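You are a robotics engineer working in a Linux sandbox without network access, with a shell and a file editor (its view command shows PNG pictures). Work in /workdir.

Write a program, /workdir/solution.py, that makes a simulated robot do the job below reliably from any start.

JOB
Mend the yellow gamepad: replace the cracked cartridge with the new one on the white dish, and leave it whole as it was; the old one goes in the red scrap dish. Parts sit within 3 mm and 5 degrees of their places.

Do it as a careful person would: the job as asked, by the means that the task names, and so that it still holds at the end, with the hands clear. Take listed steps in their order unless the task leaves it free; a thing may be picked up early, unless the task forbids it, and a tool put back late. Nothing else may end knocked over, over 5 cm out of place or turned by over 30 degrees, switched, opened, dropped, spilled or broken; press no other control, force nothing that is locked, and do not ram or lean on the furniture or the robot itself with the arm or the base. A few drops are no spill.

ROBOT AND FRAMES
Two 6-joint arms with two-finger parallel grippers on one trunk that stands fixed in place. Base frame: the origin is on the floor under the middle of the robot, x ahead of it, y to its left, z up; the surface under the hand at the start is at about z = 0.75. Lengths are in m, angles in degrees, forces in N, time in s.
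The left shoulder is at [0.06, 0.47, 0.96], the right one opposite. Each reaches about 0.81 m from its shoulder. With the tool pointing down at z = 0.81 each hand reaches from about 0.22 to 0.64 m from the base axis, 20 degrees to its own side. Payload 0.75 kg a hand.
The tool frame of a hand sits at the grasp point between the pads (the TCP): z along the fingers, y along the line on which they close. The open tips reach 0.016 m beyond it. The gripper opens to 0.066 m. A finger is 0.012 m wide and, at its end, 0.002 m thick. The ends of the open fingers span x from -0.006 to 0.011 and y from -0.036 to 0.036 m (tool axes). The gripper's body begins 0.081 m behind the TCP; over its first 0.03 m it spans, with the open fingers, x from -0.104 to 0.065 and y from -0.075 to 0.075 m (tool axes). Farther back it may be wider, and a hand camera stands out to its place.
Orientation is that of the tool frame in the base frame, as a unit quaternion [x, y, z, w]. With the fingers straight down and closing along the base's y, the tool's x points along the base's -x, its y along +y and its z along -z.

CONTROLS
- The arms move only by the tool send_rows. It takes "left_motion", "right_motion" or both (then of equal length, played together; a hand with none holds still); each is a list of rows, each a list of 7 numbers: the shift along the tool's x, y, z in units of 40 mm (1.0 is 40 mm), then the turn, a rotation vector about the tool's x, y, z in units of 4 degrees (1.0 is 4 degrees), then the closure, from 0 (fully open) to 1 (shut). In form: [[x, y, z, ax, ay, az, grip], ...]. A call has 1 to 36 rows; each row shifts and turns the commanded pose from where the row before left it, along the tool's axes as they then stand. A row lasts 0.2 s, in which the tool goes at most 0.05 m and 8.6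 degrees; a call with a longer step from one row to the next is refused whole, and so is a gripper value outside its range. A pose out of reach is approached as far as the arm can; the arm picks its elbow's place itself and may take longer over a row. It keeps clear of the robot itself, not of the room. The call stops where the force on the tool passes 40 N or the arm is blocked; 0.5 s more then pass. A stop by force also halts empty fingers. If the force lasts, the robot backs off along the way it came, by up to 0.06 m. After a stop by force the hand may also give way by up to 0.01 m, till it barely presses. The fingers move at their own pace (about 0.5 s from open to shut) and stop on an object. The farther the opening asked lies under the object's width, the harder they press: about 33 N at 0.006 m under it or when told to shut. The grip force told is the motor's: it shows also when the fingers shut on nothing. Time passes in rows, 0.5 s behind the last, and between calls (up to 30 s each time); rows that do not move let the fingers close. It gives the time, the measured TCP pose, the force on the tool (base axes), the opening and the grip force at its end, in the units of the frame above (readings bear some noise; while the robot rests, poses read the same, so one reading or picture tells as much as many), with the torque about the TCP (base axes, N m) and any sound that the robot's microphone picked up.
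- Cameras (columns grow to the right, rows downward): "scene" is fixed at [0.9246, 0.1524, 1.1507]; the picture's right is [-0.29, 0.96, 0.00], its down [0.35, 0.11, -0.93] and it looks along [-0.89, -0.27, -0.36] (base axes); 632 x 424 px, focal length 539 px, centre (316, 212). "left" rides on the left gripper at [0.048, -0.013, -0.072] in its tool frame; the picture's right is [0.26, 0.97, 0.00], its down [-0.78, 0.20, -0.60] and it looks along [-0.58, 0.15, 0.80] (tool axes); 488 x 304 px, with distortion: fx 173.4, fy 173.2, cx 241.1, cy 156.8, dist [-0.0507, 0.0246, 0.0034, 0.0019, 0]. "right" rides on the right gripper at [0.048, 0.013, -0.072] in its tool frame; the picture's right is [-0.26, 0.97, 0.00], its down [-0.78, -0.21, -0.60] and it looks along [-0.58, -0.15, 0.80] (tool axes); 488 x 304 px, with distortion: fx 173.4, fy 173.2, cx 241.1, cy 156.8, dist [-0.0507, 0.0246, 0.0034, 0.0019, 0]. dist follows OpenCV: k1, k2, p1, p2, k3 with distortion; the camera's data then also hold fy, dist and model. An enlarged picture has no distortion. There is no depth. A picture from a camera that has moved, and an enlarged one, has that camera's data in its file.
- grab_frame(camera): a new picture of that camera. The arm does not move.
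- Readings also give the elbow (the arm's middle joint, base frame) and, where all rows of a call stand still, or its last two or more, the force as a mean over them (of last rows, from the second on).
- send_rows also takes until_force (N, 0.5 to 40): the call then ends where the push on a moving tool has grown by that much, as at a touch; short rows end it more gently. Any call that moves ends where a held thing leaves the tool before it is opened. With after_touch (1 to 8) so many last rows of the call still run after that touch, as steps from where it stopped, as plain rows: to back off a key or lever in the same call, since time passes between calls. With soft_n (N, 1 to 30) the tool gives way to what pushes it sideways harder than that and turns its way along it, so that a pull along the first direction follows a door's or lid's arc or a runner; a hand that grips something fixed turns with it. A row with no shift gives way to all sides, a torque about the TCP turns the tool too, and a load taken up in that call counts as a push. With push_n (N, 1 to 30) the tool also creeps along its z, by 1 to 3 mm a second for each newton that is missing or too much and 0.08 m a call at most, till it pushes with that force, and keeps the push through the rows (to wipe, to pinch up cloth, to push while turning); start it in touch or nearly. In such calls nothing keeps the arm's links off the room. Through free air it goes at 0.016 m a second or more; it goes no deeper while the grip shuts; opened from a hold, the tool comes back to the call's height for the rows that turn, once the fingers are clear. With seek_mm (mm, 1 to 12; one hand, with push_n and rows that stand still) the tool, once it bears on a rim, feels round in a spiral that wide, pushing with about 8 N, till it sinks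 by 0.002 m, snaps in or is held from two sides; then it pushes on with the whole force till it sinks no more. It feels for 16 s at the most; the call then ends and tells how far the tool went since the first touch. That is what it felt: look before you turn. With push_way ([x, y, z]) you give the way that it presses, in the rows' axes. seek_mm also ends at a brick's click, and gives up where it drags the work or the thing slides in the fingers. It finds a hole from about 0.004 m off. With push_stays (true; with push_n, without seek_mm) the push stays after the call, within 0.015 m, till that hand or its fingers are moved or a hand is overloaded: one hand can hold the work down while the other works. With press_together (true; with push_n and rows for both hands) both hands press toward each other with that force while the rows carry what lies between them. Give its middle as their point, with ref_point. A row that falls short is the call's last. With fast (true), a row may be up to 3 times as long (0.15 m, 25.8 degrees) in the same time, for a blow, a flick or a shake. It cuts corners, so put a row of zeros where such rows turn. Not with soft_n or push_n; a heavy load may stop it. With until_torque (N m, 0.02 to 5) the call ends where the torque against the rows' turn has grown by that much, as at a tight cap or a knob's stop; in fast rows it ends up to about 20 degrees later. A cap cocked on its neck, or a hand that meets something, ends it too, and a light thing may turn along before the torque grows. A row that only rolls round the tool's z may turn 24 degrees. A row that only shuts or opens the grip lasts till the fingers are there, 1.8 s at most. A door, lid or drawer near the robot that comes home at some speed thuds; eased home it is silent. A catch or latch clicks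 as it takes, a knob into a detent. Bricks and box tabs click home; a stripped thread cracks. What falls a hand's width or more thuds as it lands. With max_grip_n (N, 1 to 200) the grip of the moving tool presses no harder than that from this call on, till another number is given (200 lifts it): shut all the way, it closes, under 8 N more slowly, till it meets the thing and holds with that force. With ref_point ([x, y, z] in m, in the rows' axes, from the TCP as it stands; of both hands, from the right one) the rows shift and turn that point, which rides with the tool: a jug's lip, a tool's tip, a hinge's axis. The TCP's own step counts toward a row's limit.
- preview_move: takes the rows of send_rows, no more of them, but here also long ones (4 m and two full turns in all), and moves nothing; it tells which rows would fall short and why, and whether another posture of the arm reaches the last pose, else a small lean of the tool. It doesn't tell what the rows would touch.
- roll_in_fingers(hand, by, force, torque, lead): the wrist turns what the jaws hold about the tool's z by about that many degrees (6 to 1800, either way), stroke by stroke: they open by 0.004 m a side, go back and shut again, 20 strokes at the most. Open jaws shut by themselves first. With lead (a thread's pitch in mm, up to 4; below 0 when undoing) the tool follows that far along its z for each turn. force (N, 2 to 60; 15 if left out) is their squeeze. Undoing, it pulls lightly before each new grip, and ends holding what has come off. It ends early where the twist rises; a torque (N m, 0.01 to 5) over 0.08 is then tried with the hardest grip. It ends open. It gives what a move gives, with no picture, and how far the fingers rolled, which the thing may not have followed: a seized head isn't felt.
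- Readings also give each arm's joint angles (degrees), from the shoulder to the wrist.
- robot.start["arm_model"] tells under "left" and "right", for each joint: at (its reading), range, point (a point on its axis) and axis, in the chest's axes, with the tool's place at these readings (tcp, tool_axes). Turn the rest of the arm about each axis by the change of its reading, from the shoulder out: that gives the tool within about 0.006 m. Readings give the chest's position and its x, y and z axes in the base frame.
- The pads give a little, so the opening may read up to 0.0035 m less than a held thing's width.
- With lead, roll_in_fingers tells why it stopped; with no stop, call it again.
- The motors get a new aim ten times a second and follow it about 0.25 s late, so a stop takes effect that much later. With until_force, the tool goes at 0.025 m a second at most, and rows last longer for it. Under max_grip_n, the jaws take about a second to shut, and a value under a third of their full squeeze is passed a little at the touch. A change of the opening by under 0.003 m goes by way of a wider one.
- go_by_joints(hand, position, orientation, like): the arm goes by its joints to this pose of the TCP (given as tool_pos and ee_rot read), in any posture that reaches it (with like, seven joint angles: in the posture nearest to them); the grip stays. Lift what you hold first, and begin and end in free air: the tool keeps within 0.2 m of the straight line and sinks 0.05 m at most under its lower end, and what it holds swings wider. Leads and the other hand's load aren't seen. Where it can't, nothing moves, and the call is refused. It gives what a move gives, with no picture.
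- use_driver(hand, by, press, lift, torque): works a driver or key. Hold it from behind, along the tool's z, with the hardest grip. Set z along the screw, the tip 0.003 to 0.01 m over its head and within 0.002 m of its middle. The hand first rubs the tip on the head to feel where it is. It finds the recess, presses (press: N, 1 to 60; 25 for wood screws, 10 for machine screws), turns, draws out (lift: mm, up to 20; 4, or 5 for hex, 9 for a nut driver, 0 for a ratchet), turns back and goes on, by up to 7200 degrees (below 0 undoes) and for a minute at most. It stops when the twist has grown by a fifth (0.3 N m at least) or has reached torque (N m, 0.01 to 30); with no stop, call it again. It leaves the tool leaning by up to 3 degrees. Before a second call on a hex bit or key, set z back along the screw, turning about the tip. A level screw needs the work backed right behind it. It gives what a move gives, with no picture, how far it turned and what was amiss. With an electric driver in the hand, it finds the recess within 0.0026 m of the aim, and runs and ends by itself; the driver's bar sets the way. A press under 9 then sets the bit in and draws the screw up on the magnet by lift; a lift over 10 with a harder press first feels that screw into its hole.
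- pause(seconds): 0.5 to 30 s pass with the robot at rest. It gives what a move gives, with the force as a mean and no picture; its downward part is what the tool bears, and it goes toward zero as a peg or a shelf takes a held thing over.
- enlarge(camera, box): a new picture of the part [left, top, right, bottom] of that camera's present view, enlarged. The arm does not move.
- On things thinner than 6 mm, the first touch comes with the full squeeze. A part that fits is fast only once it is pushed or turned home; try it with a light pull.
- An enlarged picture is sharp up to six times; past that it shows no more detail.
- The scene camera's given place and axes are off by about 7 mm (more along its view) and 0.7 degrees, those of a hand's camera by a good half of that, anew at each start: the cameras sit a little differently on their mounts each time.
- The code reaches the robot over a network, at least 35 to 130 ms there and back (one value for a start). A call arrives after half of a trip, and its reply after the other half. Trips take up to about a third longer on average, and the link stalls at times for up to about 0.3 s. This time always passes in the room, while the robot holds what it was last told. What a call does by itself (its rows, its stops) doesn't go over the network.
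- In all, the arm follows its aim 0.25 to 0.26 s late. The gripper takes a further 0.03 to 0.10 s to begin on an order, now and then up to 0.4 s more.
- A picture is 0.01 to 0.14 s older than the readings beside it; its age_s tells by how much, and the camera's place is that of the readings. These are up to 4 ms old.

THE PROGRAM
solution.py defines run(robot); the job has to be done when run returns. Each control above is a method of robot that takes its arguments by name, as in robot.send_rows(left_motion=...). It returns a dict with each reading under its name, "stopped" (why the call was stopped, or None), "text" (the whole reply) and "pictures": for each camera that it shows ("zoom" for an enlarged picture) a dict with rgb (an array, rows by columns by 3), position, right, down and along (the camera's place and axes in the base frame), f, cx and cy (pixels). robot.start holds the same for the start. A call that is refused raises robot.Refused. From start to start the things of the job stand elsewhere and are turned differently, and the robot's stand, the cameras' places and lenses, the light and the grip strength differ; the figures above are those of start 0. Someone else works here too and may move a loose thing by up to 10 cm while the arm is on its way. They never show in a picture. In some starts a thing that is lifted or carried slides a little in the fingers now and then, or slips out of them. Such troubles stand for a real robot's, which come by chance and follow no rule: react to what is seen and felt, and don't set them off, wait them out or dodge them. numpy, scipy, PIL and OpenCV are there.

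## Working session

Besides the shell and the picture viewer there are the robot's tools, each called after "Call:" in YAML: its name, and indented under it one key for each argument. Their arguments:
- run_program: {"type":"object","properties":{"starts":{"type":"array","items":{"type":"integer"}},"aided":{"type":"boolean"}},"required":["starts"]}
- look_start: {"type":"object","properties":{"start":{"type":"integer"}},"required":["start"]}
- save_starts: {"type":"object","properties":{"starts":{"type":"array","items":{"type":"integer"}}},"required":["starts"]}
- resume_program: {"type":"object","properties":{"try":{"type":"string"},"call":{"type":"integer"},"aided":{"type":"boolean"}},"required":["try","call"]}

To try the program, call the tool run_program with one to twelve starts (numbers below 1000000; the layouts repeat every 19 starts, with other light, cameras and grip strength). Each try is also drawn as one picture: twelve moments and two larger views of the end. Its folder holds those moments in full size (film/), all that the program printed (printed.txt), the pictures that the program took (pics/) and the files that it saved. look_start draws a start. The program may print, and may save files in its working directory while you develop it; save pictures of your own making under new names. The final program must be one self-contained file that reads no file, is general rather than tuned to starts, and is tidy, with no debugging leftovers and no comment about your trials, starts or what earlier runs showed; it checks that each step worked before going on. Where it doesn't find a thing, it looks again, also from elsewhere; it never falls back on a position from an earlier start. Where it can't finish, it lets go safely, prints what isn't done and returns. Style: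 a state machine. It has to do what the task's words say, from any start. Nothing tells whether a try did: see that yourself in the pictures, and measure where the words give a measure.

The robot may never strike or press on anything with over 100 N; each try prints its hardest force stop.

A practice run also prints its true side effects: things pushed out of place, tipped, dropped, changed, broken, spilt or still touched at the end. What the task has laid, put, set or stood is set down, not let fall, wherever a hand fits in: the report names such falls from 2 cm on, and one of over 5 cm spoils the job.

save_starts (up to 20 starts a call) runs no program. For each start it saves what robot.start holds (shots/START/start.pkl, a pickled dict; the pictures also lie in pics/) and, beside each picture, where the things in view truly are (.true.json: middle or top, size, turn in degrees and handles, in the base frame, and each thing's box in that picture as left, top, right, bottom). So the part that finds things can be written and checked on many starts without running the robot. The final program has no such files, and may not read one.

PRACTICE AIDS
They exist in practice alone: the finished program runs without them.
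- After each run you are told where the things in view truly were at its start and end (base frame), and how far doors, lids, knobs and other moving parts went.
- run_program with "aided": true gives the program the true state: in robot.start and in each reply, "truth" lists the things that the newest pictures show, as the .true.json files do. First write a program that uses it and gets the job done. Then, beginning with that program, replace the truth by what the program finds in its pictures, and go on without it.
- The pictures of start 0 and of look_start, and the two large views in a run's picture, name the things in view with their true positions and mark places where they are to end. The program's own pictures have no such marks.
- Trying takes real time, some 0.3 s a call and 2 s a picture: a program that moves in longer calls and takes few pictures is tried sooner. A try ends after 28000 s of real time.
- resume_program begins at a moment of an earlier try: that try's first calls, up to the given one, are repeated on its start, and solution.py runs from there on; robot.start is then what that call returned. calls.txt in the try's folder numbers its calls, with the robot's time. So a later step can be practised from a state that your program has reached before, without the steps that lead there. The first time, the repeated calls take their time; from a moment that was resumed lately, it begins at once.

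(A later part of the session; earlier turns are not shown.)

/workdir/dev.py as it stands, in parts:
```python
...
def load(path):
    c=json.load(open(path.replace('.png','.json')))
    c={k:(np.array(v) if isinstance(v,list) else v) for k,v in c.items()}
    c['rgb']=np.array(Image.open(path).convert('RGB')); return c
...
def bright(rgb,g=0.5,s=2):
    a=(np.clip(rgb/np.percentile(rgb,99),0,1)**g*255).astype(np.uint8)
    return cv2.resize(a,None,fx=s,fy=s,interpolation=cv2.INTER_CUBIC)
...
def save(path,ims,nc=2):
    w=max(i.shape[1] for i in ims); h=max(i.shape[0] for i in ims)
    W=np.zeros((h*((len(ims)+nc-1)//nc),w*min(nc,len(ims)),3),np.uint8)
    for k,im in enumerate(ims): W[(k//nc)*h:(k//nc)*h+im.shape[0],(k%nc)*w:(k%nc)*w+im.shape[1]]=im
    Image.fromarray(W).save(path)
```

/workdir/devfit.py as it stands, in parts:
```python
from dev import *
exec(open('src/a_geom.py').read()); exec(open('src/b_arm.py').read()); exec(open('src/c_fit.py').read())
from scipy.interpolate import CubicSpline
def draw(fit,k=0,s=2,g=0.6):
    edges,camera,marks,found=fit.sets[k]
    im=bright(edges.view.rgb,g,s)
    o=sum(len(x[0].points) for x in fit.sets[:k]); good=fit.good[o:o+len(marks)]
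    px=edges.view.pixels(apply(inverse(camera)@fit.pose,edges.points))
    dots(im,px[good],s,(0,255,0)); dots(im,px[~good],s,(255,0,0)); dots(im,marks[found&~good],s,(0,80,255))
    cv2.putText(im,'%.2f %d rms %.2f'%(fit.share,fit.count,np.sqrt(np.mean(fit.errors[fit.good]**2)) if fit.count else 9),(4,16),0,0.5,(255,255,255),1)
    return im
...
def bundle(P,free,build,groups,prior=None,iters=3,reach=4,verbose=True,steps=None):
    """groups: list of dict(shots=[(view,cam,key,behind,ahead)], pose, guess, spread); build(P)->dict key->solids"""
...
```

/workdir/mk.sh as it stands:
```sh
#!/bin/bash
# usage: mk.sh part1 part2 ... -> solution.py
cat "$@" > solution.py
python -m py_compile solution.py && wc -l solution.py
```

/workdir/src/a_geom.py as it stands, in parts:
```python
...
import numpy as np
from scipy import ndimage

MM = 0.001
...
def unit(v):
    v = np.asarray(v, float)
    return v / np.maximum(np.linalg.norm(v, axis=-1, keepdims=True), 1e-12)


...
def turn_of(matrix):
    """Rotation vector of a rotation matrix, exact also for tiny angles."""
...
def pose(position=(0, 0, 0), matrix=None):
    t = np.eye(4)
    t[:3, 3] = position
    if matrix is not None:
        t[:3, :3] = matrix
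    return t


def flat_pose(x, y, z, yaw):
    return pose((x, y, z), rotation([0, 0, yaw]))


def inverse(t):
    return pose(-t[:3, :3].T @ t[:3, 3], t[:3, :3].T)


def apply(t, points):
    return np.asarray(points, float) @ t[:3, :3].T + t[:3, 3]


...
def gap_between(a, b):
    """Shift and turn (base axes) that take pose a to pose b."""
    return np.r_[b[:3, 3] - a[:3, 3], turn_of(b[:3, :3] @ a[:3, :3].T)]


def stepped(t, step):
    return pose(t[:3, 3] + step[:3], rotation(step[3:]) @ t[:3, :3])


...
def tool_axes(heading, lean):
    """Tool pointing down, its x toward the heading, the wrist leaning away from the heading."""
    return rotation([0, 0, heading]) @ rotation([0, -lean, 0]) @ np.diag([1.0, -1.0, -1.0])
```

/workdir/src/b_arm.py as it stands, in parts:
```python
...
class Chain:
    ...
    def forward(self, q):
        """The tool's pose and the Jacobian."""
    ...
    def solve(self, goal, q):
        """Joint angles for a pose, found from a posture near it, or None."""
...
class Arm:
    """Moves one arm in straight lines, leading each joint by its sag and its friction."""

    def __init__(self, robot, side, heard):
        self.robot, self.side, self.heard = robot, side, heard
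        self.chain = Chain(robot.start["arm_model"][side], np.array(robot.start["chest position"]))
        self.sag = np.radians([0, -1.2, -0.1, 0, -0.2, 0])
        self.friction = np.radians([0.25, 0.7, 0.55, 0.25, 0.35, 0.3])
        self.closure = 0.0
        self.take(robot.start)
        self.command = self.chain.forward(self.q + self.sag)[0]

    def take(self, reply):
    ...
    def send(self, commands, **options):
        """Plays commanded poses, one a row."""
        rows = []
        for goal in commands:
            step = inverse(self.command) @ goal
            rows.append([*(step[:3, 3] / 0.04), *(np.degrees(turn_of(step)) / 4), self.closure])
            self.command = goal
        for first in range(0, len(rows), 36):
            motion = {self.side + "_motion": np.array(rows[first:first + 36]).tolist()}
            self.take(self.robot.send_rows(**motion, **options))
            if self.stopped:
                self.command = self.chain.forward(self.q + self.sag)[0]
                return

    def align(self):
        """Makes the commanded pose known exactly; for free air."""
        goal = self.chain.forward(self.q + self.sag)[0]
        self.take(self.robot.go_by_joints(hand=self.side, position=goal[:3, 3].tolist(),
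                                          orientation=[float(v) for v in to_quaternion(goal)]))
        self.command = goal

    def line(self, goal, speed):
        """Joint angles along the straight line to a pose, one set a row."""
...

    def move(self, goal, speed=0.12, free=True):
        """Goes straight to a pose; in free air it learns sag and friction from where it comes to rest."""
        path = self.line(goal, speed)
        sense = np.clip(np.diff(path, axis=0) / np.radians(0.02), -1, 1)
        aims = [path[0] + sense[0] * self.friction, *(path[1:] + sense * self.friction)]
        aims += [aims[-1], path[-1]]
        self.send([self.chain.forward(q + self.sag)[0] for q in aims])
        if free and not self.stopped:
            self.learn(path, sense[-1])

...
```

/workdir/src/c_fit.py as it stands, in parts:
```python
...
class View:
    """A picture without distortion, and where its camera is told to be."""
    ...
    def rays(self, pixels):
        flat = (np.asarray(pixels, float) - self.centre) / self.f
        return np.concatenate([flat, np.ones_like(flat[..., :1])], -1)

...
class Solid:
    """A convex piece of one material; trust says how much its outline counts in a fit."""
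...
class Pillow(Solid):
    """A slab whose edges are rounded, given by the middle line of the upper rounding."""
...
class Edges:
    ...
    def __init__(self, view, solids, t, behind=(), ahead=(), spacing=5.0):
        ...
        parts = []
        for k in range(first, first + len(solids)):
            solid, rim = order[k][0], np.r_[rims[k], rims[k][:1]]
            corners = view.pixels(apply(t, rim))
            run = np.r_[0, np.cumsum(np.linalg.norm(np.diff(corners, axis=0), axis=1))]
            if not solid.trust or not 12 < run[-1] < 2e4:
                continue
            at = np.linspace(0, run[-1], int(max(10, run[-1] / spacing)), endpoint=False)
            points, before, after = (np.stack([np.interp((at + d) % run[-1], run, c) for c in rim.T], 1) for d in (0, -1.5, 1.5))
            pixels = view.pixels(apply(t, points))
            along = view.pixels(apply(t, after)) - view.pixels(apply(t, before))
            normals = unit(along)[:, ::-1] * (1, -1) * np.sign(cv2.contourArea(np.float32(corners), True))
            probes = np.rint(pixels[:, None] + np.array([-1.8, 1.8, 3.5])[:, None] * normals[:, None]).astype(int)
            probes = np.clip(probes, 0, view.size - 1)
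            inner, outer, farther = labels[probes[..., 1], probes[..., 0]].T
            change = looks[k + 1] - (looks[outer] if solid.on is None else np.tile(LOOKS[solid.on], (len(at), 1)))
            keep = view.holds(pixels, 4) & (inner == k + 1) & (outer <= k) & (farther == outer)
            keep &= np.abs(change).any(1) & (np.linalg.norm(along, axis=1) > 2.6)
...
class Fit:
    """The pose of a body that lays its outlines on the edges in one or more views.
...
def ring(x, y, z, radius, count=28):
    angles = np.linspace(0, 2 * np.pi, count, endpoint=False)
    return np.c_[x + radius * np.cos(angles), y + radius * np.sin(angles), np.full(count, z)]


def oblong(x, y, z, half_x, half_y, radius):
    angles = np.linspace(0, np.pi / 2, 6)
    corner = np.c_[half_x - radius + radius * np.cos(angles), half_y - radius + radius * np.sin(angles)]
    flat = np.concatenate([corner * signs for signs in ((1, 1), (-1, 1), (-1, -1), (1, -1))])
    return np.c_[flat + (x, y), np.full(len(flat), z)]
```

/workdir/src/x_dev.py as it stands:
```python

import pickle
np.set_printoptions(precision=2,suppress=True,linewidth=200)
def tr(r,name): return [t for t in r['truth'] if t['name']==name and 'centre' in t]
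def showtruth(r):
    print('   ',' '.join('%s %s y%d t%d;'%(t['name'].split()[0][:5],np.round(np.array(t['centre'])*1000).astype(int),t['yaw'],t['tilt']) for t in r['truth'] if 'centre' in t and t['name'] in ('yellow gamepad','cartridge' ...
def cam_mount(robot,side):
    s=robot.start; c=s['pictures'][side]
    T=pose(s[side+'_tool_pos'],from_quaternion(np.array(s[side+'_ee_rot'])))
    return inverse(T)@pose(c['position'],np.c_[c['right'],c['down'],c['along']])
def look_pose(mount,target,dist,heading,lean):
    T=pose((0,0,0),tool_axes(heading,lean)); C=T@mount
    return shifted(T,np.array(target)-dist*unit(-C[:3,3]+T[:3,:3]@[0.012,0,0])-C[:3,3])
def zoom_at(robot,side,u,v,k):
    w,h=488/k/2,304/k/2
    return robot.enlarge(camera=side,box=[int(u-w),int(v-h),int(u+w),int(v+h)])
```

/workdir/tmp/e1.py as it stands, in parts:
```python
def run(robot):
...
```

View /workdir/tmp/a.png

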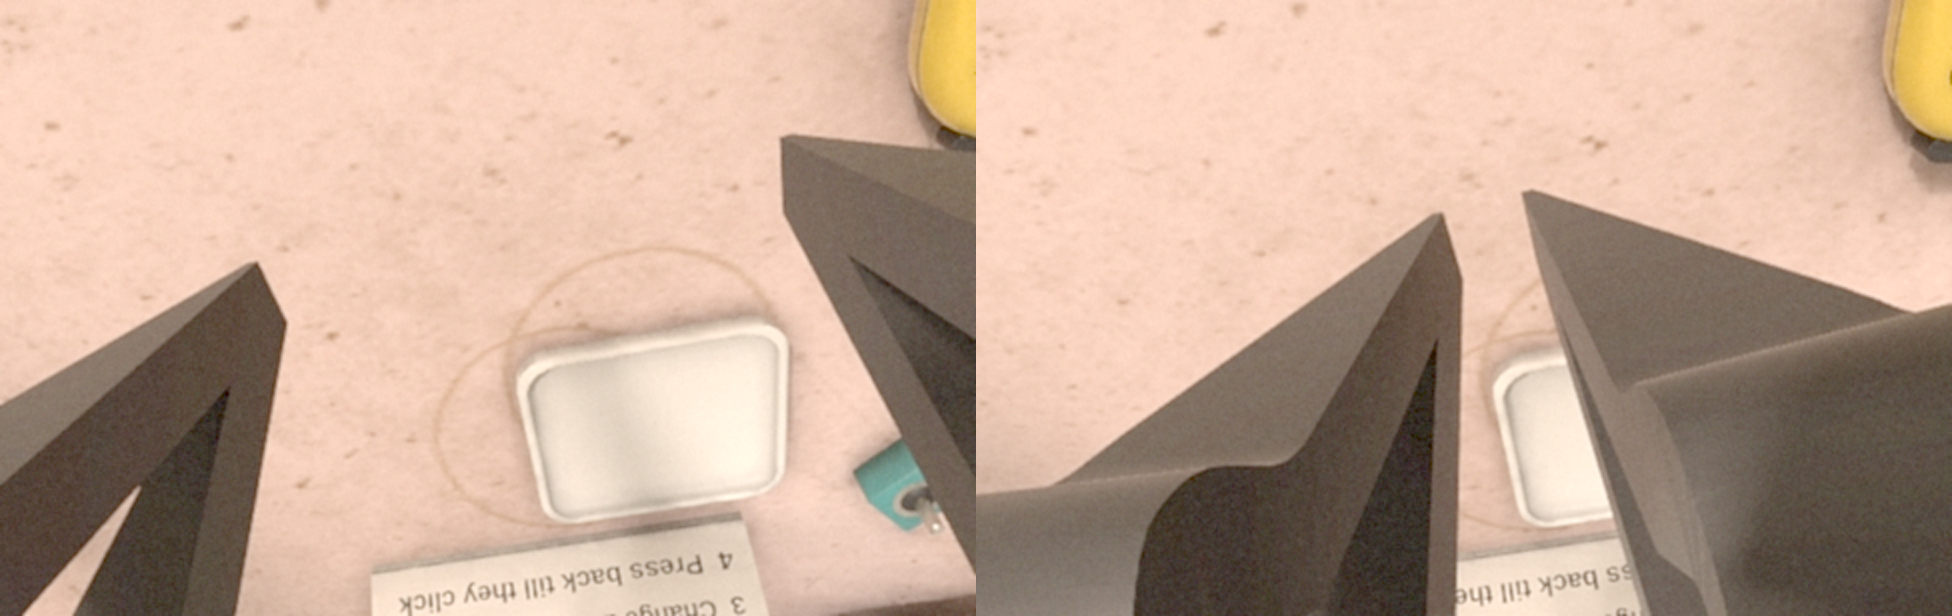

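```bash
cd /workdir && cat > t5.py <<'EOF'
from devfit import *
P=dict(w=4.85,xc=0,t=1.3,xa=-12,xb=12,y0=0,xo=12,t2=15,yt=0.0)
def finger(P,s,gap):
    globals().update({'p_'+k:v for k,v in P.items()})
    def lev(z):
        k=(16-z)/26
        tip=np.array([[p_xc-p_w,p_yt,16],[p_xc+p_w,p_yt,16],[p_xc+p_w,p_yt+p_t,16],[p_xc-p_w,p_yt+p_t,16]])
        base=np.array([[p_xa,p_y0,-10],[p_xb,p_y0,-10],[p_xo,p_t2,-10],[p_xa+2,p_t2,-10]])
        return tip+(base-tip)*k
    W=np.r_[lev(16),lev(-45)]
    B=np.array([[13,0,-13],[12,24,-13],[24,0,-18],[24,26,-18],[32,0,-30],[32,30,-30],[30,0,-50],[30,30,-50],[-10,0,-50],[-10,30,-50]],float)
    f=lambda X:(X+[0,gap/2,0])*[1,s,1]
    return [Solid('black',f(W),1.0),Solid('black',f(B),0)]
gaps=(66,52,38,24,10)
def build(P): return {g:finger(P,1,g)+finger(P,-1,g) for g in gaps}
if __name__=='__main__':
    groups=[]
    for d in sorted(glob.glob('runs/015_*'))+sorted(glob.glob('runs/014_*')):
        L=pickle.load(open(d+'/log.pkl','rb'))
        for side in ('right','left'):
            E=[e for e in L if e['side']==side]
            if '014' in d and side=='left': continue
            groups.append(dict(name=d[5:]+side,shots=[(View(e['pic']),e['mount'],int(round(e['gap']*1000)),[],[]) for e in E],pose=np.eye(4),guess=np.eye(4),spread=[.004]*3+[.008]*3,reach=0.012,pivot=(0,0,.01)))
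    free=['w','t','xa','xb','y0','t2','yt']
    bundle(P,free,build,groups,iters=7,reach=6)
    pickle.dump(P,open('tmp/Pf.pkl','wb'))
    for G in groups: print(G['name'],(apply(G['pose'],(0,0,.01))-(0,0,.01))*1000,np.degrees(turn_of(G['pose'])),'%.2f'%G['fit'].share, np.sqrt(np.diag(G['fit'].variance))[:3]*1000)
    save('tmp/a.png',[draw(groups[i]['fit'],k) for i,k in ((4,0),(4,4),(5,2),(0,3))],2)
EOF
time python t5.py
```

```text
it 0 [0.34 1.05] max step 0.83
it 1 [0.5  0.84] max step 0.84
it 2 [0.71 0.68] max step 0.62
it 3 [0.89 0.34] max step 0.59
it 4 [0.89 0.21] max step 0.28
it 5 [0.89 0.18] max step 0.20
it 6 [0.89 0.17] max step 0.06
w=4.97(0.07), t=1.59(1.41), xa=-14.38(0.12), xb=12.46(1.41), y0=2.57(0.03), t2=14.49(1.41), yt=-0.03(0.04)
015_start19right [ 6.6  -0.95 -7.65] [ 0.1   0.14 -0.27] 0.99 [0.11 0.05 0.15]
015_start19left [ 5.51 -4.07 -4.86] [-0.09 -0.04  0.04] 0.95 [0.1  0.04 0.15]
015_start20right [5.33 2.49 1.33] [-0.16  0.27 -0.26] 0.99 [0.11 0.04 0.17]
015_start20left [0.42 0.37 0.34] [ 0.27 -0.06 -0.1 ] 0.83 [0.14 0.06 0.24]
015_start24right [-0.35  3.32  5.41] [-0.44  0.02  0.28] 0.96 [0.13 0.05 0.2 ]
015_start24left [ 3.2  -3.07 -4.61] [-0.3  -0.07  0.12] 0.87 [0.12 0.05 0.18]
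015_start27right [ 3.56  2.39 -5.72] [ 0.1  -0.05  0.01] 0.99 [0.12 0.05 0.15]
015_start27left [0.16 0.63 0.59] [-0.03 -0.2  -0.08] 0.80 [0.18 0.07 0.25]
015_start29right [ 4.6  -5.56 -1.99] [ 0.19  0.34 -0.3 ] 0.99 [0.12 0.06 0.19]
015_start29left [ 5.12  2.11 -1.67] [ 0.24  0.06 -0.15] 0.99 [0.12 0.05 0.17]
014_start22right [ 6.01 -2.5  -5.39] [-0.32  0.14  0.23] 0.95 [0.14 0.08 0.25]
014_start24right [-0.39  3.28  5.48] [-0.42 -0.09  0.26] 0.61 [0.15 0.06 0.24]
014_start28right [1.35 2.2  2.72] [-0.04  0.05 -0.18] 0.70 [0.14 0.07 0.23]
real	0m19.217s
user	0m11.531s
sys	0m0.499s
```

View /workdir/tmp/a.png

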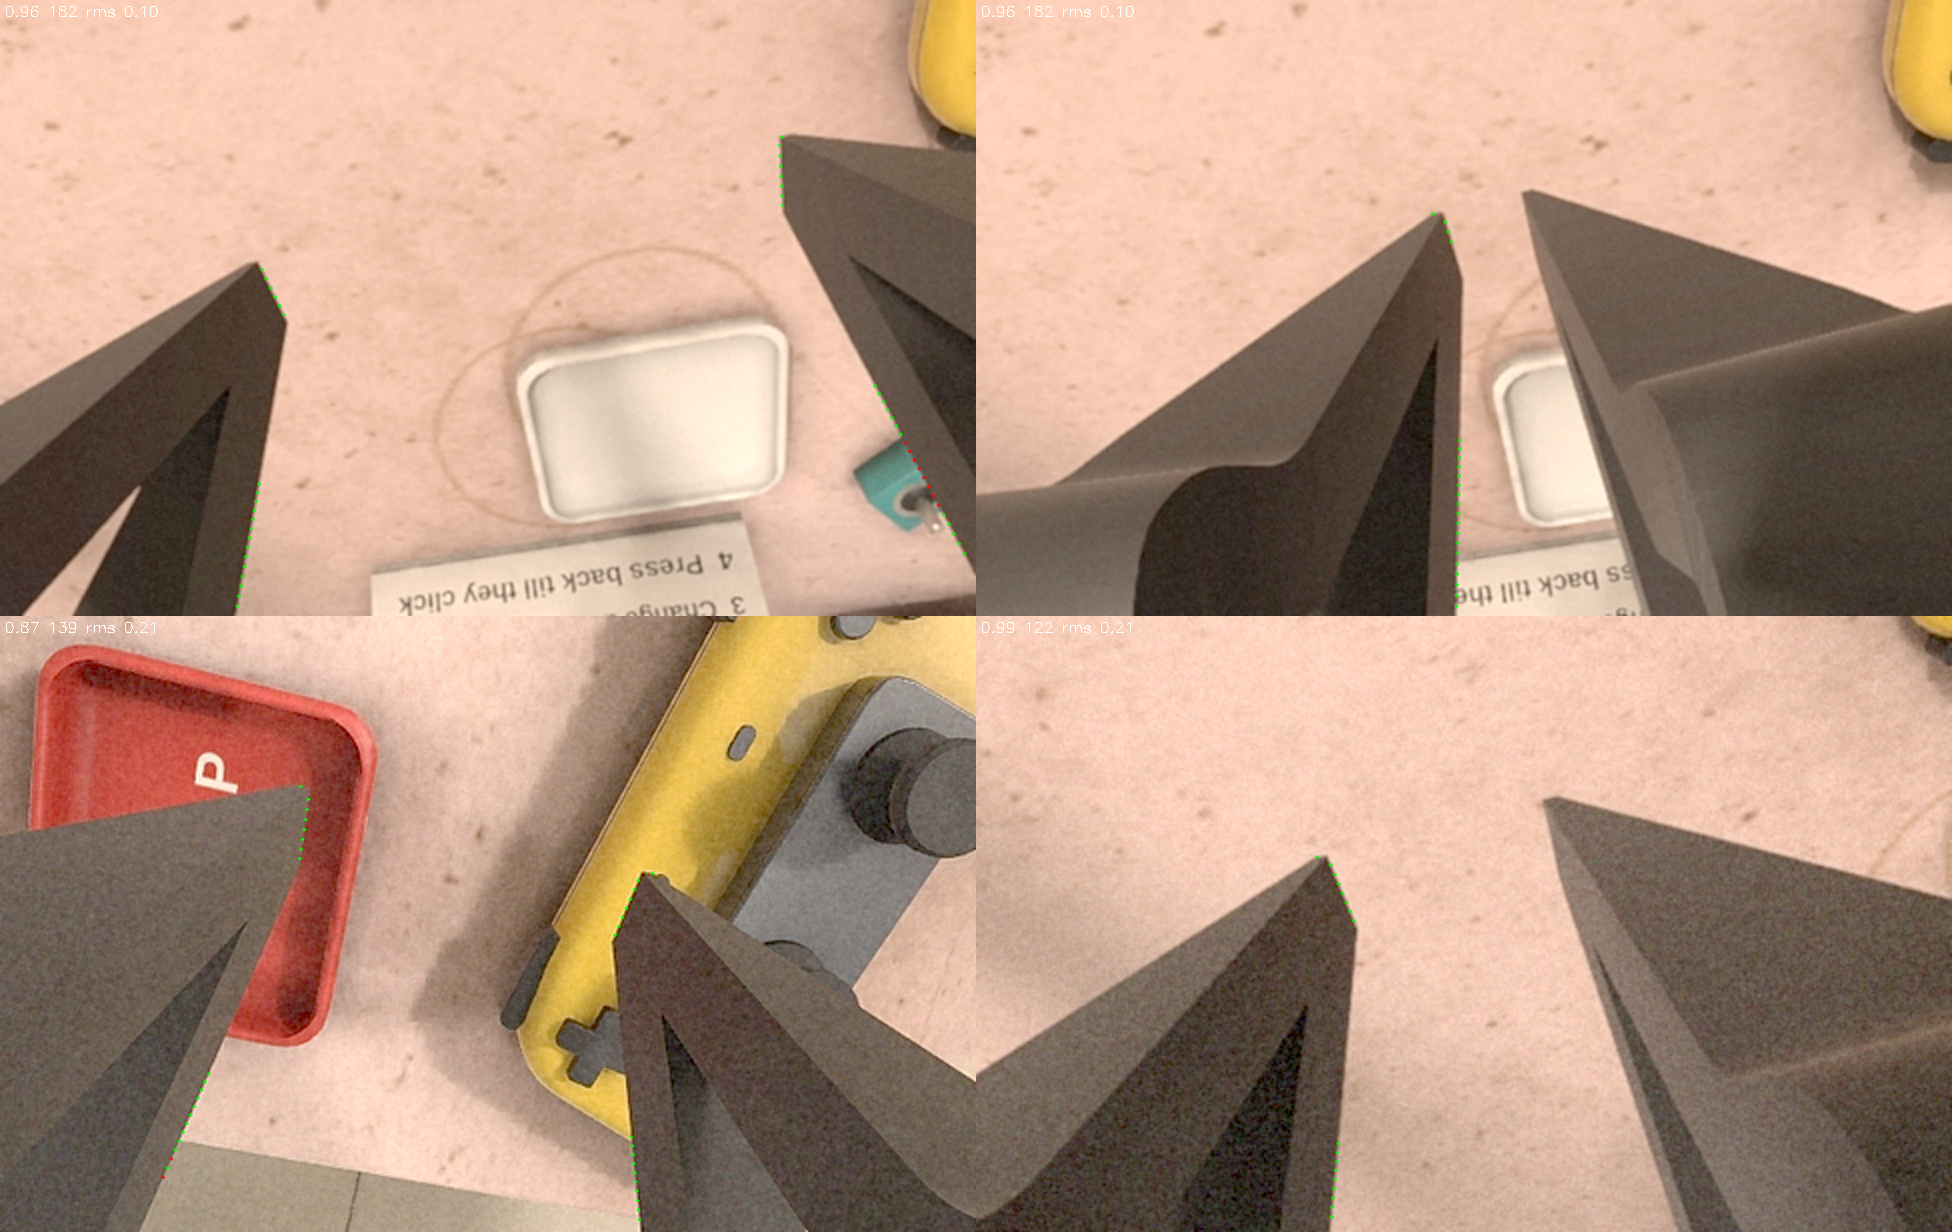

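```bash
cd /workdir && python - <<'EOF'
s=open('src/c_fit.py').read()
old="""            points, before, after = (np.stack([np.interp((at + d) % run[-1], run, c) for c in rim.T], 1) for d in (0, -1.5, 1.5))
"""
new="""            scaled = np.c_[rim, np.ones(len(rim))] / np.maximum(apply(t, rim)[:, 2:], 0.005)
            spots = (np.stack([np.interp((at + d) % run[-1], run, c) for c in scaled.T], 1) for d in (0, -1.5, 1.5))
            points, before, after = (spot[:, :3] / spot[:, 3:] for spot in spots)
"""
assert old in s
open('src/c_fit.py','w').write(s.replace(old,new))
EOF
cat > tmp/t.py <<'EOF'
import sys; sys.path.insert(0,'.')
from devfit import *
L=pickle.load(open('runs/015_start24/log.pkl','rb'))
off=np.array([-0.35,3.32,5.41])*1e-3
def tri(obs):
    A=np.zeros((3,3));b=np.zeros(3)
    for e,uv,s in obs:
        v=View(e['pic']); M=e['mount']; d=unit(M[:3,:3]@v.rays(np.array(uv,float))); o=M[:3,3]-np.array([0,s*e['gap']/2,0])-off
        Pm=np.eye(3)-np.outer(d,d); A+=Pm; b+=Pm@o
    return np.linalg.solve(A,b)*1000
print(tri([(L[2],(59,246),-1),(L[4],(157,230),-1)]),tri([(L[3],(392,181),1),(L[4],(322,195),1)]))
EOF
python tmp/t.py; python - <<'EOF'
import sys; sys.path.insert(0,'/workdir')
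from dev import *
ims=[bright(np.array(Image.open(f).convert('RGB')),0.5,2) for f in ['/workdir/runs/012_start3/pics/007_right.png','/workdir/runs/015_start24/pics/000_left.png']]
save('/workdir/tmp/a.png',ims,2)
EOF
```

```text
[ 15.9   -5.65 -38.46] [ 20.9    5.59 -44.69]
```

View /workdir/tmp/a.png

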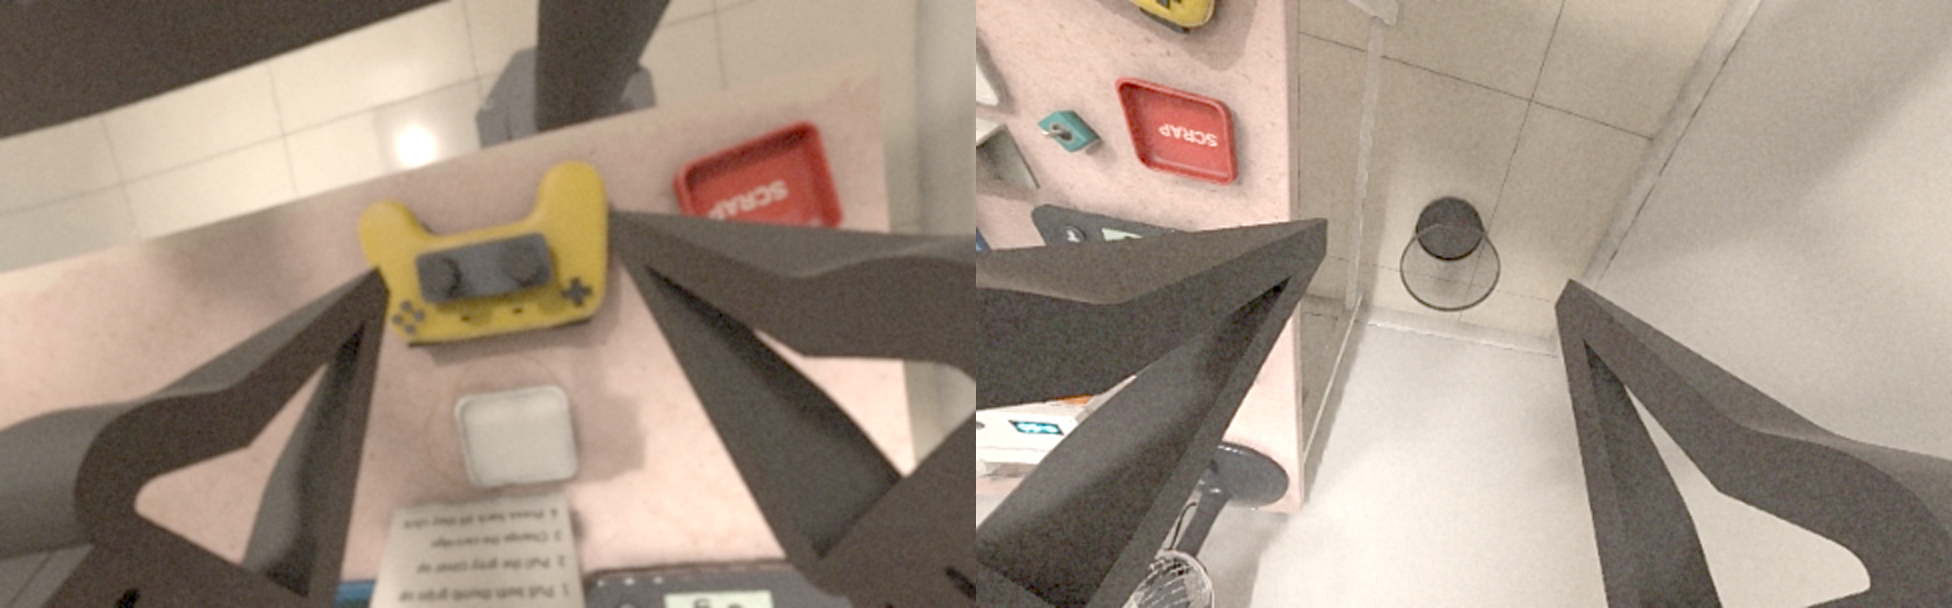

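```bash
cd /workdir && python - <<'EOF'
s=open('t5.py').read()
s=s.replace("B=np.array([[13,0,-13],[12,24,-13],[24,0,-18],[24,26,-18],[32,0,-30],[32,30,-30],[30,0,-50],[30,30,-50],[-10,0,-50],[-10,30,-50]],float)",
"B=np.array([[18,4,-37],[18,22,-37],[32,5,-46],[32,26,-46],[32,7,-62],[32,30,-62],[-25,8,-62],[-25,30,-62]],float)")
s=s.replace("P=dict(w=4.85,xc=0,t=1.3,xa=-12,xb=12,y0=0,xo=12,t2=15,yt=0.0)","P=dict(w=4.97,xc=0,t=1.3,xa=-14,xb=11,y0=2.57,xo=11,t2=10,yt=0.0)")
s=s.replace("free=['w','t','xa','xb','y0','t2','yt']","free=['w','t','xa','y0','t2','yt','xo']").replace("iters=7,reach=6","iters=10,reach=8")
s=s.replace("lev(-45)","lev(-60)")
open('t5.py','w').write(s)
EOF
time python t5.py
```

```text
it 0 [0.83 0.51] max step 2.65
it 1 [0.86 0.41] max step 1.59
it 2 [0.87 0.27] max step 0.41
it 3 [0.87 0.25] max step 0.03
it 4 [0.87 0.25] max step 0.00
it 5 [0.87 0.25] max step 0.00
it 6 [0.87 0.25] max step 0.00
it 7 [0.87 0.25] max step 0.00
it 8 [0.87 0.25] max step 0.00
it 9 [0.87 0.25] max step 0.00
w=4.96(0.03), t=1.75(0.08), xa=-14.50(0.10), y0=2.59(0.02), t2=13.45(0.15), yt=-0.06(0.02), xo=9.96(0.09)
015_start19right [ 6.67 -0.95 -7.79] [ 0.04  0.09 -0.33] 0.99 [0.04 0.02 0.09]
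015_start19left [ 5.51 -4.08 -4.89] [-0.13 -0.25  0.04] 0.89 [0.04 0.02 0.09]
015_start20right [5.42 2.49 1.2 ] [-0.23  0.24 -0.35] 0.98 [0.04 0.02 0.1 ]
015_start20left [0.46 0.37 0.19] [ 0.3  -0.09 -0.04] 0.69 [0.06 0.03 0.12]
015_start24right [-0.3   3.33  5.24] [-0.42 -0.03  0.28] 0.95 [0.05 0.03 0.11]
015_start24left [ 3.21 -3.07 -4.58] [-0.33 -0.29  0.1 ] 0.72 [0.05 0.03 0.1 ]
015_start27right [ 3.6   2.4  -5.89] [ 0.15 -0.09  0.04] 0.99 [0.04 0.02 0.09]
015_start27left [0.15 0.62 0.47] [-0.02 -0.34 -0.05] 0.71 [0.07 0.03 0.13]
015_start29right [ 4.73 -5.53 -2.21] [ 0.21  0.44 -0.29] 0.90 [0.05 0.03 0.11]
015_start29left [ 5.17  2.09 -1.73] [ 0.25 -0.09 -0.14] 0.92 [0.05 0.03 0.1 ]
014_start22right [ 6.06 -2.39 -5.69] [-0.23  0.1   0.47] 0.85 [0.06 0.04 0.1 ]
014_start24right [-0.34  3.32  5.18] [-0.39 -0.1   0.35] 0.82 [0.07 0.04 0.13]
014_start28right [1.45 2.25 2.3 ] [-0.1   0.13 -0.15] 0.90 [0.06 0.04 0.12]
real	0m22.611s
user	0m18.120s
sys	0m0.464s
```

View /workdir/tmp/a.png

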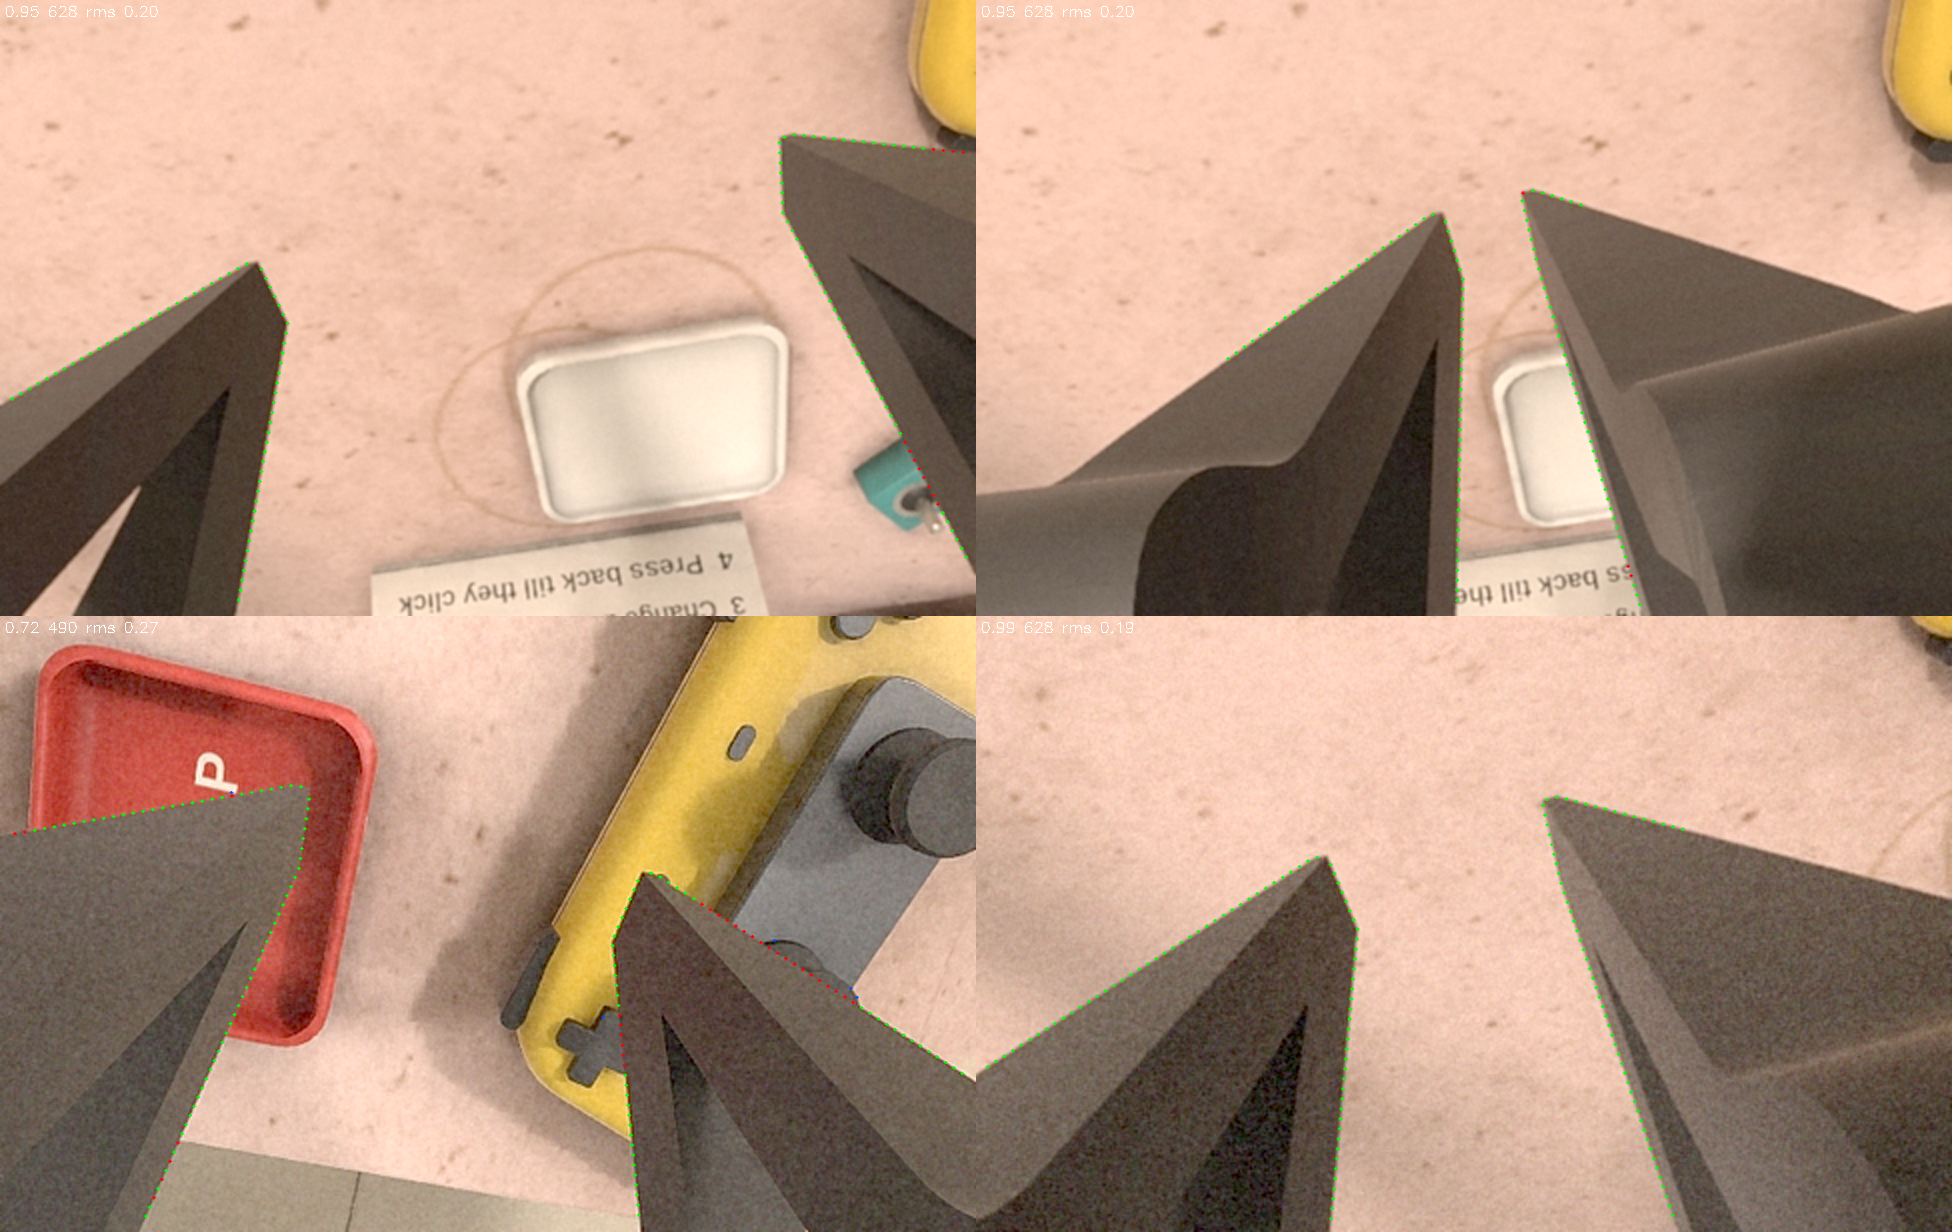

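```bash
cd /workdir && cat > src/d_shapes.py <<'EOF'


# ---------------------------------------------------------------- shapes (mm)

TIP = np.array([2.5, 0.0, 16.0]) * MM      # middle between the fingertips, in the tool frame
STICK = 22.0                               # either stick's distance from the gamepad's middle
PAD_TOP = 26.5
PAD_HALF = [[0, -23.9], [14, -23.8], [26.7, -24.8], [33.4, -28.5], [37.8, -38.1], [44.1, -48.9], [56, -53.4],
            [69.4, -49.5], [76.3, -36.1], [74.9, -20], [72, 0], [69.1, 18], [64.7, 30.8], [55.6, 37], [42, 39.4],
            [20, 39.9], [0, 39.8]]


def prism(material, shape, low, high, trust=1.0, on=None):
    return Solid(material, np.r_[shape + (0, 0, low), shape + (0, 0, high)], trust, on)


def finger_solids(gap):
    tip = np.array([[-4.96, -0.06, 16], [4.96, -0.06, 16], [4.96, 1.69, 16], [-4.96, 1.69, 16]])
    root = np.array([[-14.5, 2.59, -10], [11, 2.59, -10], [9.96, 13.45, -10], [-12.5, 13.45, -10]])
    wedge = np.r_[tip, tip + (root - tip) * 76 / 26]
    knee = np.array([[18, 4, -37], [18, 22, -37], [32, 5, -46], [32, 26, -46], [32, 7, -62], [32, 30, -62],
                     [-25, 8, -62], [-25, 30, -62]])
    return [Solid("black", (points + (TIP[0] / MM, gap / MM / 2, 0)) * (1, side, 1), trust)
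            for side in (1, -1) for points, trust in ((wedge, 1), (knee, 0))]


def pad_outline(count=160):
    half = np.array(PAD_HALF)
    full = np.r_[half, half[-2::-1] * (-1, 1)]
    run = np.r_[0, np.cumsum(np.linalg.norm(np.diff(full, axis=0), axis=1))]
    curve, at = CubicSpline(run, full, bc_type="periodic"), np.linspace(0, run[-1], count, endpoint=False)
    return curve(at), unit(curve(at, 1))[:, ::-1] * (1, -1)


def shell_solids():
    """The gamepad's shell and buttons: origin on the table between the sticks, x toward the four buttons."""
    outline, outward = pad_outline()
    solids = [Pillow("yellow", outline - 7.84 * outward, 12.3, PAD_TOP - 7.84, 7.84, 0.3)]
    solids += [prism("black", oblong(-51.18, 22.03, 0, *half, 0.5), PAD_TOP, 29.4) for half in ((8.88, 2.9), (2.9, 8.88))]
    solids += [prism("grey", ring(51.18 + x, 21.55 + y, 0, 3.63), PAD_TOP, 28.8)
               for x, y in ((7.51, 0), (-7.51, 0), (0, 7.51), (0, -7.51))]
    return solids + [prism("black", oblong(x, 27.76, 0, 3.22, 1.64, 1.3), PAD_TOP, 27.1) for x in (16.05, -16.05)]


def cover_solids():
    return [Solid("grey", np.r_[oblong(0, 0, 0, 38, 14.91, 5.78), oblong(0, 0, 10.2, 38, 14.91, 5.78),
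                                oblong(0, 0, 10.9, 37.3, 14.21, 5.08)])]


def grip_solids():
    return [prism("black", ring(0, 0, 0, 10.53), 0, 1.1, 0.5), prism("black", ring(0, 0, 0, 9.72), 13.6, 16.5, 0.5)]


def moved(solids, x, z):
    return [Solid(s.material, s.points / MM + (x, 0, z), s.trust, s.on) for s in solids]
EOF
sed -i 's/^from scipy import ndimage$/from scipy import ndimage\nfrom scipy.interpolate import CubicSpline/' src/a_geom.py
python - <<'EOF'
s=open('/workdir/src/b_arm.py').read()
i=s.index("    def move(self, goal")
s=s[:i]+'''    def play(self, path, **options):
        """Follows joint angles, each joint led by its friction; at the end the lead is taken off."""
        sense = np.clip(np.diff(path, axis=0) / np.radians(0.02), -1, 1)
        aims = [path[0] + sense[0] * self.friction, *(path[1:] + sense * self.friction)]
        self.send([self.chain.forward(q + self.sag)[0] for q in [*aims, aims[-1], path[-1]]], **options)
        return sense[-1]

    def move(self, goal, speed=0.12, free=True):
        """Goes straight to a pose; in free air it learns sag and friction from where it comes to rest."""
        path = self.line(goal, speed)
        sense = self.play(path)
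        if free and not self.stopped:
            self.learn(path, sense)

    def learn(self, path, sense):
        self.log = (np.degrees(path[-1] - path[0]), sense, np.degrees(path[-1] - self.q))
        self.doubt[:, 0, 0] += (0.4 * np.linalg.norm((path[-1] - path[0])[:3]) * self.friction) ** 2 + np.radians(0.01) ** 2
        for j, short in enumerate(path[-1] - self.q):
            if abs(sense[j]) == 1:
                row = np.array([1, sense[j]])
                gain = self.doubt[j] @ row / (row @ self.doubt[j] @ row + self.SCATTER[j] ** 2)
                self.doubt[j] -= np.outer(gain, row @ self.doubt[j])
                self.sag[j] += gain[0] * short
                self.friction[j] = max(self.friction[j] + gain[1] * short, 0.0)
'''
s=s.replace('''        self.closure = 0.0
''','''        self.doubt = np.array([np.diag([0.6 * f, 0.3 * f]) ** 2 for f in self.friction])
        self.closure = 0.0
''').replace('''    """Moves one arm in straight lines, leading each joint by its sag and its friction."""
''','''    """Moves one arm in straight lines, leading each joint by its sag and its friction."""

    SCATTER = np.radians([0.08, 0.1, 0.12, 0.2, 0.2, 0.2])
''')
open('/workdir/src/b_arm.py','w').write(s)
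EOF
cat > src/e_hand.py <<'EOF'


# ---------------------------------------------------------------- hands

class Hand(Arm):
    """An arm with its gripper and its camera."""

    def __init__(self, robot, side, heard):
        super().__init__(robot, side, heard)
        picture = robot.start["pictures"][side]
        self.lens = picture["f"], np.array([picture["cx"], picture["cy"]]), np.array(picture["rgb"].shape[1::-1])
        self.told_mount = inverse(self.pose) @ View(picture).told
        self.mount = self.told_mount

    def open_to(self, gap, **options):
        self.closure = float(np.clip(1 - gap / 0.066, 0, 1))
        self.send([self.command], **options)

    def view(self, point, width):
        """An enlarged picture that shows so much round a point, and its camera's pose."""
        f, centre, size = self.lens
        seen = apply(inverse(self.pose @ self.mount), point)
        half = size / 2 * np.clip(width / seen[2] * f / size[0], 1 / 6, 1)
        middle = np.clip(centre + f * seen[:2] / seen[2], half, size - half)
        box = [int(round(v)) for v in (*(middle - half), *(middle + half))]
        view = View(self.robot.enlarge(camera=self.side, box=box)["pictures"]["zoom"])
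        return view, view.told @ inverse(self.told_mount) @ self.mount

    def calibrate(self):
        """Finds from the fingers' outlines how the camera truly sits on the hand."""
        shots = []
        for gap in (0.060, 0.036):
            self.open_to(gap)
            view = self.view(apply(self.pose, TIP - (0, 0, 0.006)), 0.11)[0]
            shots.append((view, self.told_mount, finger_solids(self.gap), [], []))
        fit = Fit(shots, np.eye(4), [4 * MM] * 3 + [0.005] * 3, reach=0.012, pivot=TIP)
        fit = Fit(shots, np.eye(4), [4 * MM] * 3 + [0.005] * 3, reach=0.003, pivot=TIP, start=fit.pose)
        self.mount = inverse(fit.pose) @ self.told_mount
        return fit
EOF
cat > tmp/e2.py <<'EOF'
def grasp_pose(frame,point,heading,lean):
    T=frame@pose(np.array(point)*MM,tool_axes(heading,lean)); return T@pose(-TIP)
def run(robot):
    heard=[]
    A={h:Hand(robot,h,heard) for h in ('right','left')}
    for a in A.values(): a.align()
    A['left'].move(pose([0.25,0.35,1.0],tool_axes(np.pi,0)),0.25)
    a=A['right']
    t=tr(robot.start,'stick cover')[0]; pad=flat_pose(*t['centre'][:2],0.75,np.radians(t['yaw']))
    S=shell_solids()+moved(cover_solids(),0,26.5)+moved(grip_solids(),22,37.5)+moved(grip_solids(),-22,37.5)
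    lean=np.radians(15)
    a.move(grasp_pose(pad,(150,0,100),np.pi,lean),0.25)
    f=a.calibrate(); print('calib',f.share,(apply(f.pose,TIP)-TIP)*1000)
    a.move(grasp_pose(pad,(0,0,90),np.pi,lean),0.2)
    def look(reach):
        v,c=a.view(apply(pad,(0,0.006,0.03)),0.20)
        return Fit([(v,c,S,[],[(finger_solids(a.gap),c@inverse(a.mount))])],pad,[.01]*3+[.05]*3,reach=reach,pivot=(0,0,.03))
    f=look(0.02); pad=f.pose; f=look(0.003); pad=f.pose
    rng=np.random.default_rng(0); ref=pad
    for i in range(8):
        p=(22*(-1)**(i//2),0,62 if i%2 else 72)
        for k in range(4):
            G=grasp_pose(pad,p,np.pi,lean); a.move(G,0.08)
            e0=apply(inverse(pad),apply(a.pose,TIP))*1000-p
            f=look(0.003); pad=f.pose
            e1=apply(inverse(pad),apply(a.pose,TIP))*1000-p
            print(i,k,'read',e0,'seen',e1,'%.2f'%f.share,'padrot',np.degrees(gap_between(ref,pad)[3:]),'dq',a.log[0],'short',a.log[2])
    print(np.degrees(a.sag),np.degrees(a.friction))
EOF
cat > lib.sh <<'EOF'
#!/bin/bash
./mk.sh src/a_geom.py src/b_arm.py src/c_fit.py src/d_shapes.py src/e_hand.py src/x_dev.py "$@"
EOF
chmod +x lib.sh; ./lib.sh tmp/e2.py
```

```text
600 solution.py
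```

Call:
run_program:
  starts: [3]
  aided: true

```text
start 3: the program crashed; ended at 2 s after 3 calls; force stops 0; side effects: none; picture: runs/016_start3/film.png
truly, at the start (base frame, m): yellow gamepad middle [0.328, -0.185, 0.765], turned -92.0 degrees; cartridge middle [0.44, -0.024, 0.764], turned -166.0 degrees; stick cover middle [0.333, -0.185, 0.781], turned -92.0 degrees; thumb grip middle [0.334, -0.163, 0.796], turned -92.0 degrees; thumb grip middle [0.333, -0.207, 0.796], turned -92.0 degrees; red scrap dish top [0.323, -0.026, 0.754], turned -81.0 degrees; red scrap dish middle [0.323, -0.026, 0.758], turned -81.0 degrees; white dish middle [0.448, -0.188, 0.754], turned -90.0 degrees; iron's power key middle [0.578, -0.334, 0.772], slid to -0.0 (shut 0.0, open 0.002); service card middle [0.519, -0.225, 0.79], turned -90.0 degrees; cordless soldering iron middle [0.578, -0.333, 0.762], turned -90.0 degrees; soldering tray middle [0.615, -0.34, 0.757], turned -90.0 degrees; kitchen scale middle [0.66, -0.08, 0.759], turned -90.0 degrees; green circuit board middle [0.642, -0.39, 0.756], turned -90.0 degrees
truly, at the end (base frame, m): yellow gamepad middle [0.328, -0.185, 0.765], turned -92.0 degrees; cartridge middle [0.44, -0.024, 0.764], turned -166.0 degrees; stick cover middle [0.333, -0.185, 0.781], turned -92.0 degrees; thumb grip middle [0.334, -0.163, 0.796], turned -92.0 degrees; thumb grip middle [0.333, -0.207, 0.796], turned -92.0 degrees; red scrap dish top [0.323, -0.026, 0.754], turned -81.0 degrees; red scrap dish middle [0.323, -0.026, 0.758], turned -81.0 degrees; white dish middle [0.448, -0.188, 0.754], turned -90.0 degrees; iron's power key middle [0.578, -0.334, 0.772], slid to -0.0 (shut 0.0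, open 0.002); service card middle [0.519, -0.225, 0.79], turned -90.0 degrees; cordless soldering iron middle [0.578, -0.333, 0.762], turned -90.0 degrees; soldering tray middle [0.615, -0.34, 0.757], turned -90.0 degrees; kitchen scale middle [0.66, -0.08, 0.759], turned -90.0 degrees; green circuit board middle [0.642, -0.39, 0.756], turned -90.0 degrees
truly, parts that move: iron's power key slides from 0 (shut) to 2 (open) mm: -0 at the start, -0 to -0 on the way, -0 at the end
Traceback (most recent call last):
  File "solution.py", line 579, in run
    A['left'].move(pose([0.25,0.35,1.0],tool_axes(np.pi,0)),0.25)
    ~~~~~~~~~~~~~~^^^^^^^^^^^^^^^^^^^^^^^^^^^^^^^^^^^^^^^^^^^^^^^
  File "solution.py", line 214, in move
    sense = self.play(path)
  File "solution.py", line 208, in play
    self.send([self.chain.forward(q + self.sag)[0] for q in [*aims, aims[-1], path[-1]]], **options)
    ~~~~~~~~~^^^^^^^^^^^^^^^^^^^^^^^^^^^^^^^^^^^^^^^^^^^^^^^^^^^^^^^^^^^^^^^^^^^^^^^^^^^^^^^^^^^^^^^
  File "solution.py", line 180, in send
    self.take(self.robot.send_rows(**motion, **options))
              ~~~~~~~~~~~~~~~~~~~~^^^^^^^^^^^^^^^^^^^^^
Refused: row 7 steps farther than a row can; nothing moved
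```

```bash
cd /workdir && python - <<'EOF'
s=open('/workdir/src/b_arm.py').read()
old=s[s.index("        for goal in commands:\n            step"):s.index("        for first in range(0, len(rows), 36)")]
new='''        for goal in commands:
            way = gap_between(self.command, goal)
            count = int(max(np.linalg.norm(way[:3]) / 0.048, np.linalg.norm(way[3:]) / 0.145)) + 1
            for part in [stepped(self.command, way * (k + 1) / count) for k in range(count)]:
                step = inverse(self.command) @ part
                rows.append([*(step[:3, 3] / 0.04), *(np.degrees(turn_of(step)) / 4), self.closure])
                self.command = part
'''
open('/workdir/src/b_arm.py','w').write(s.replace(old,new))
EOF
./lib.sh tmp/e2.py
```

```text
603 solution.py
```

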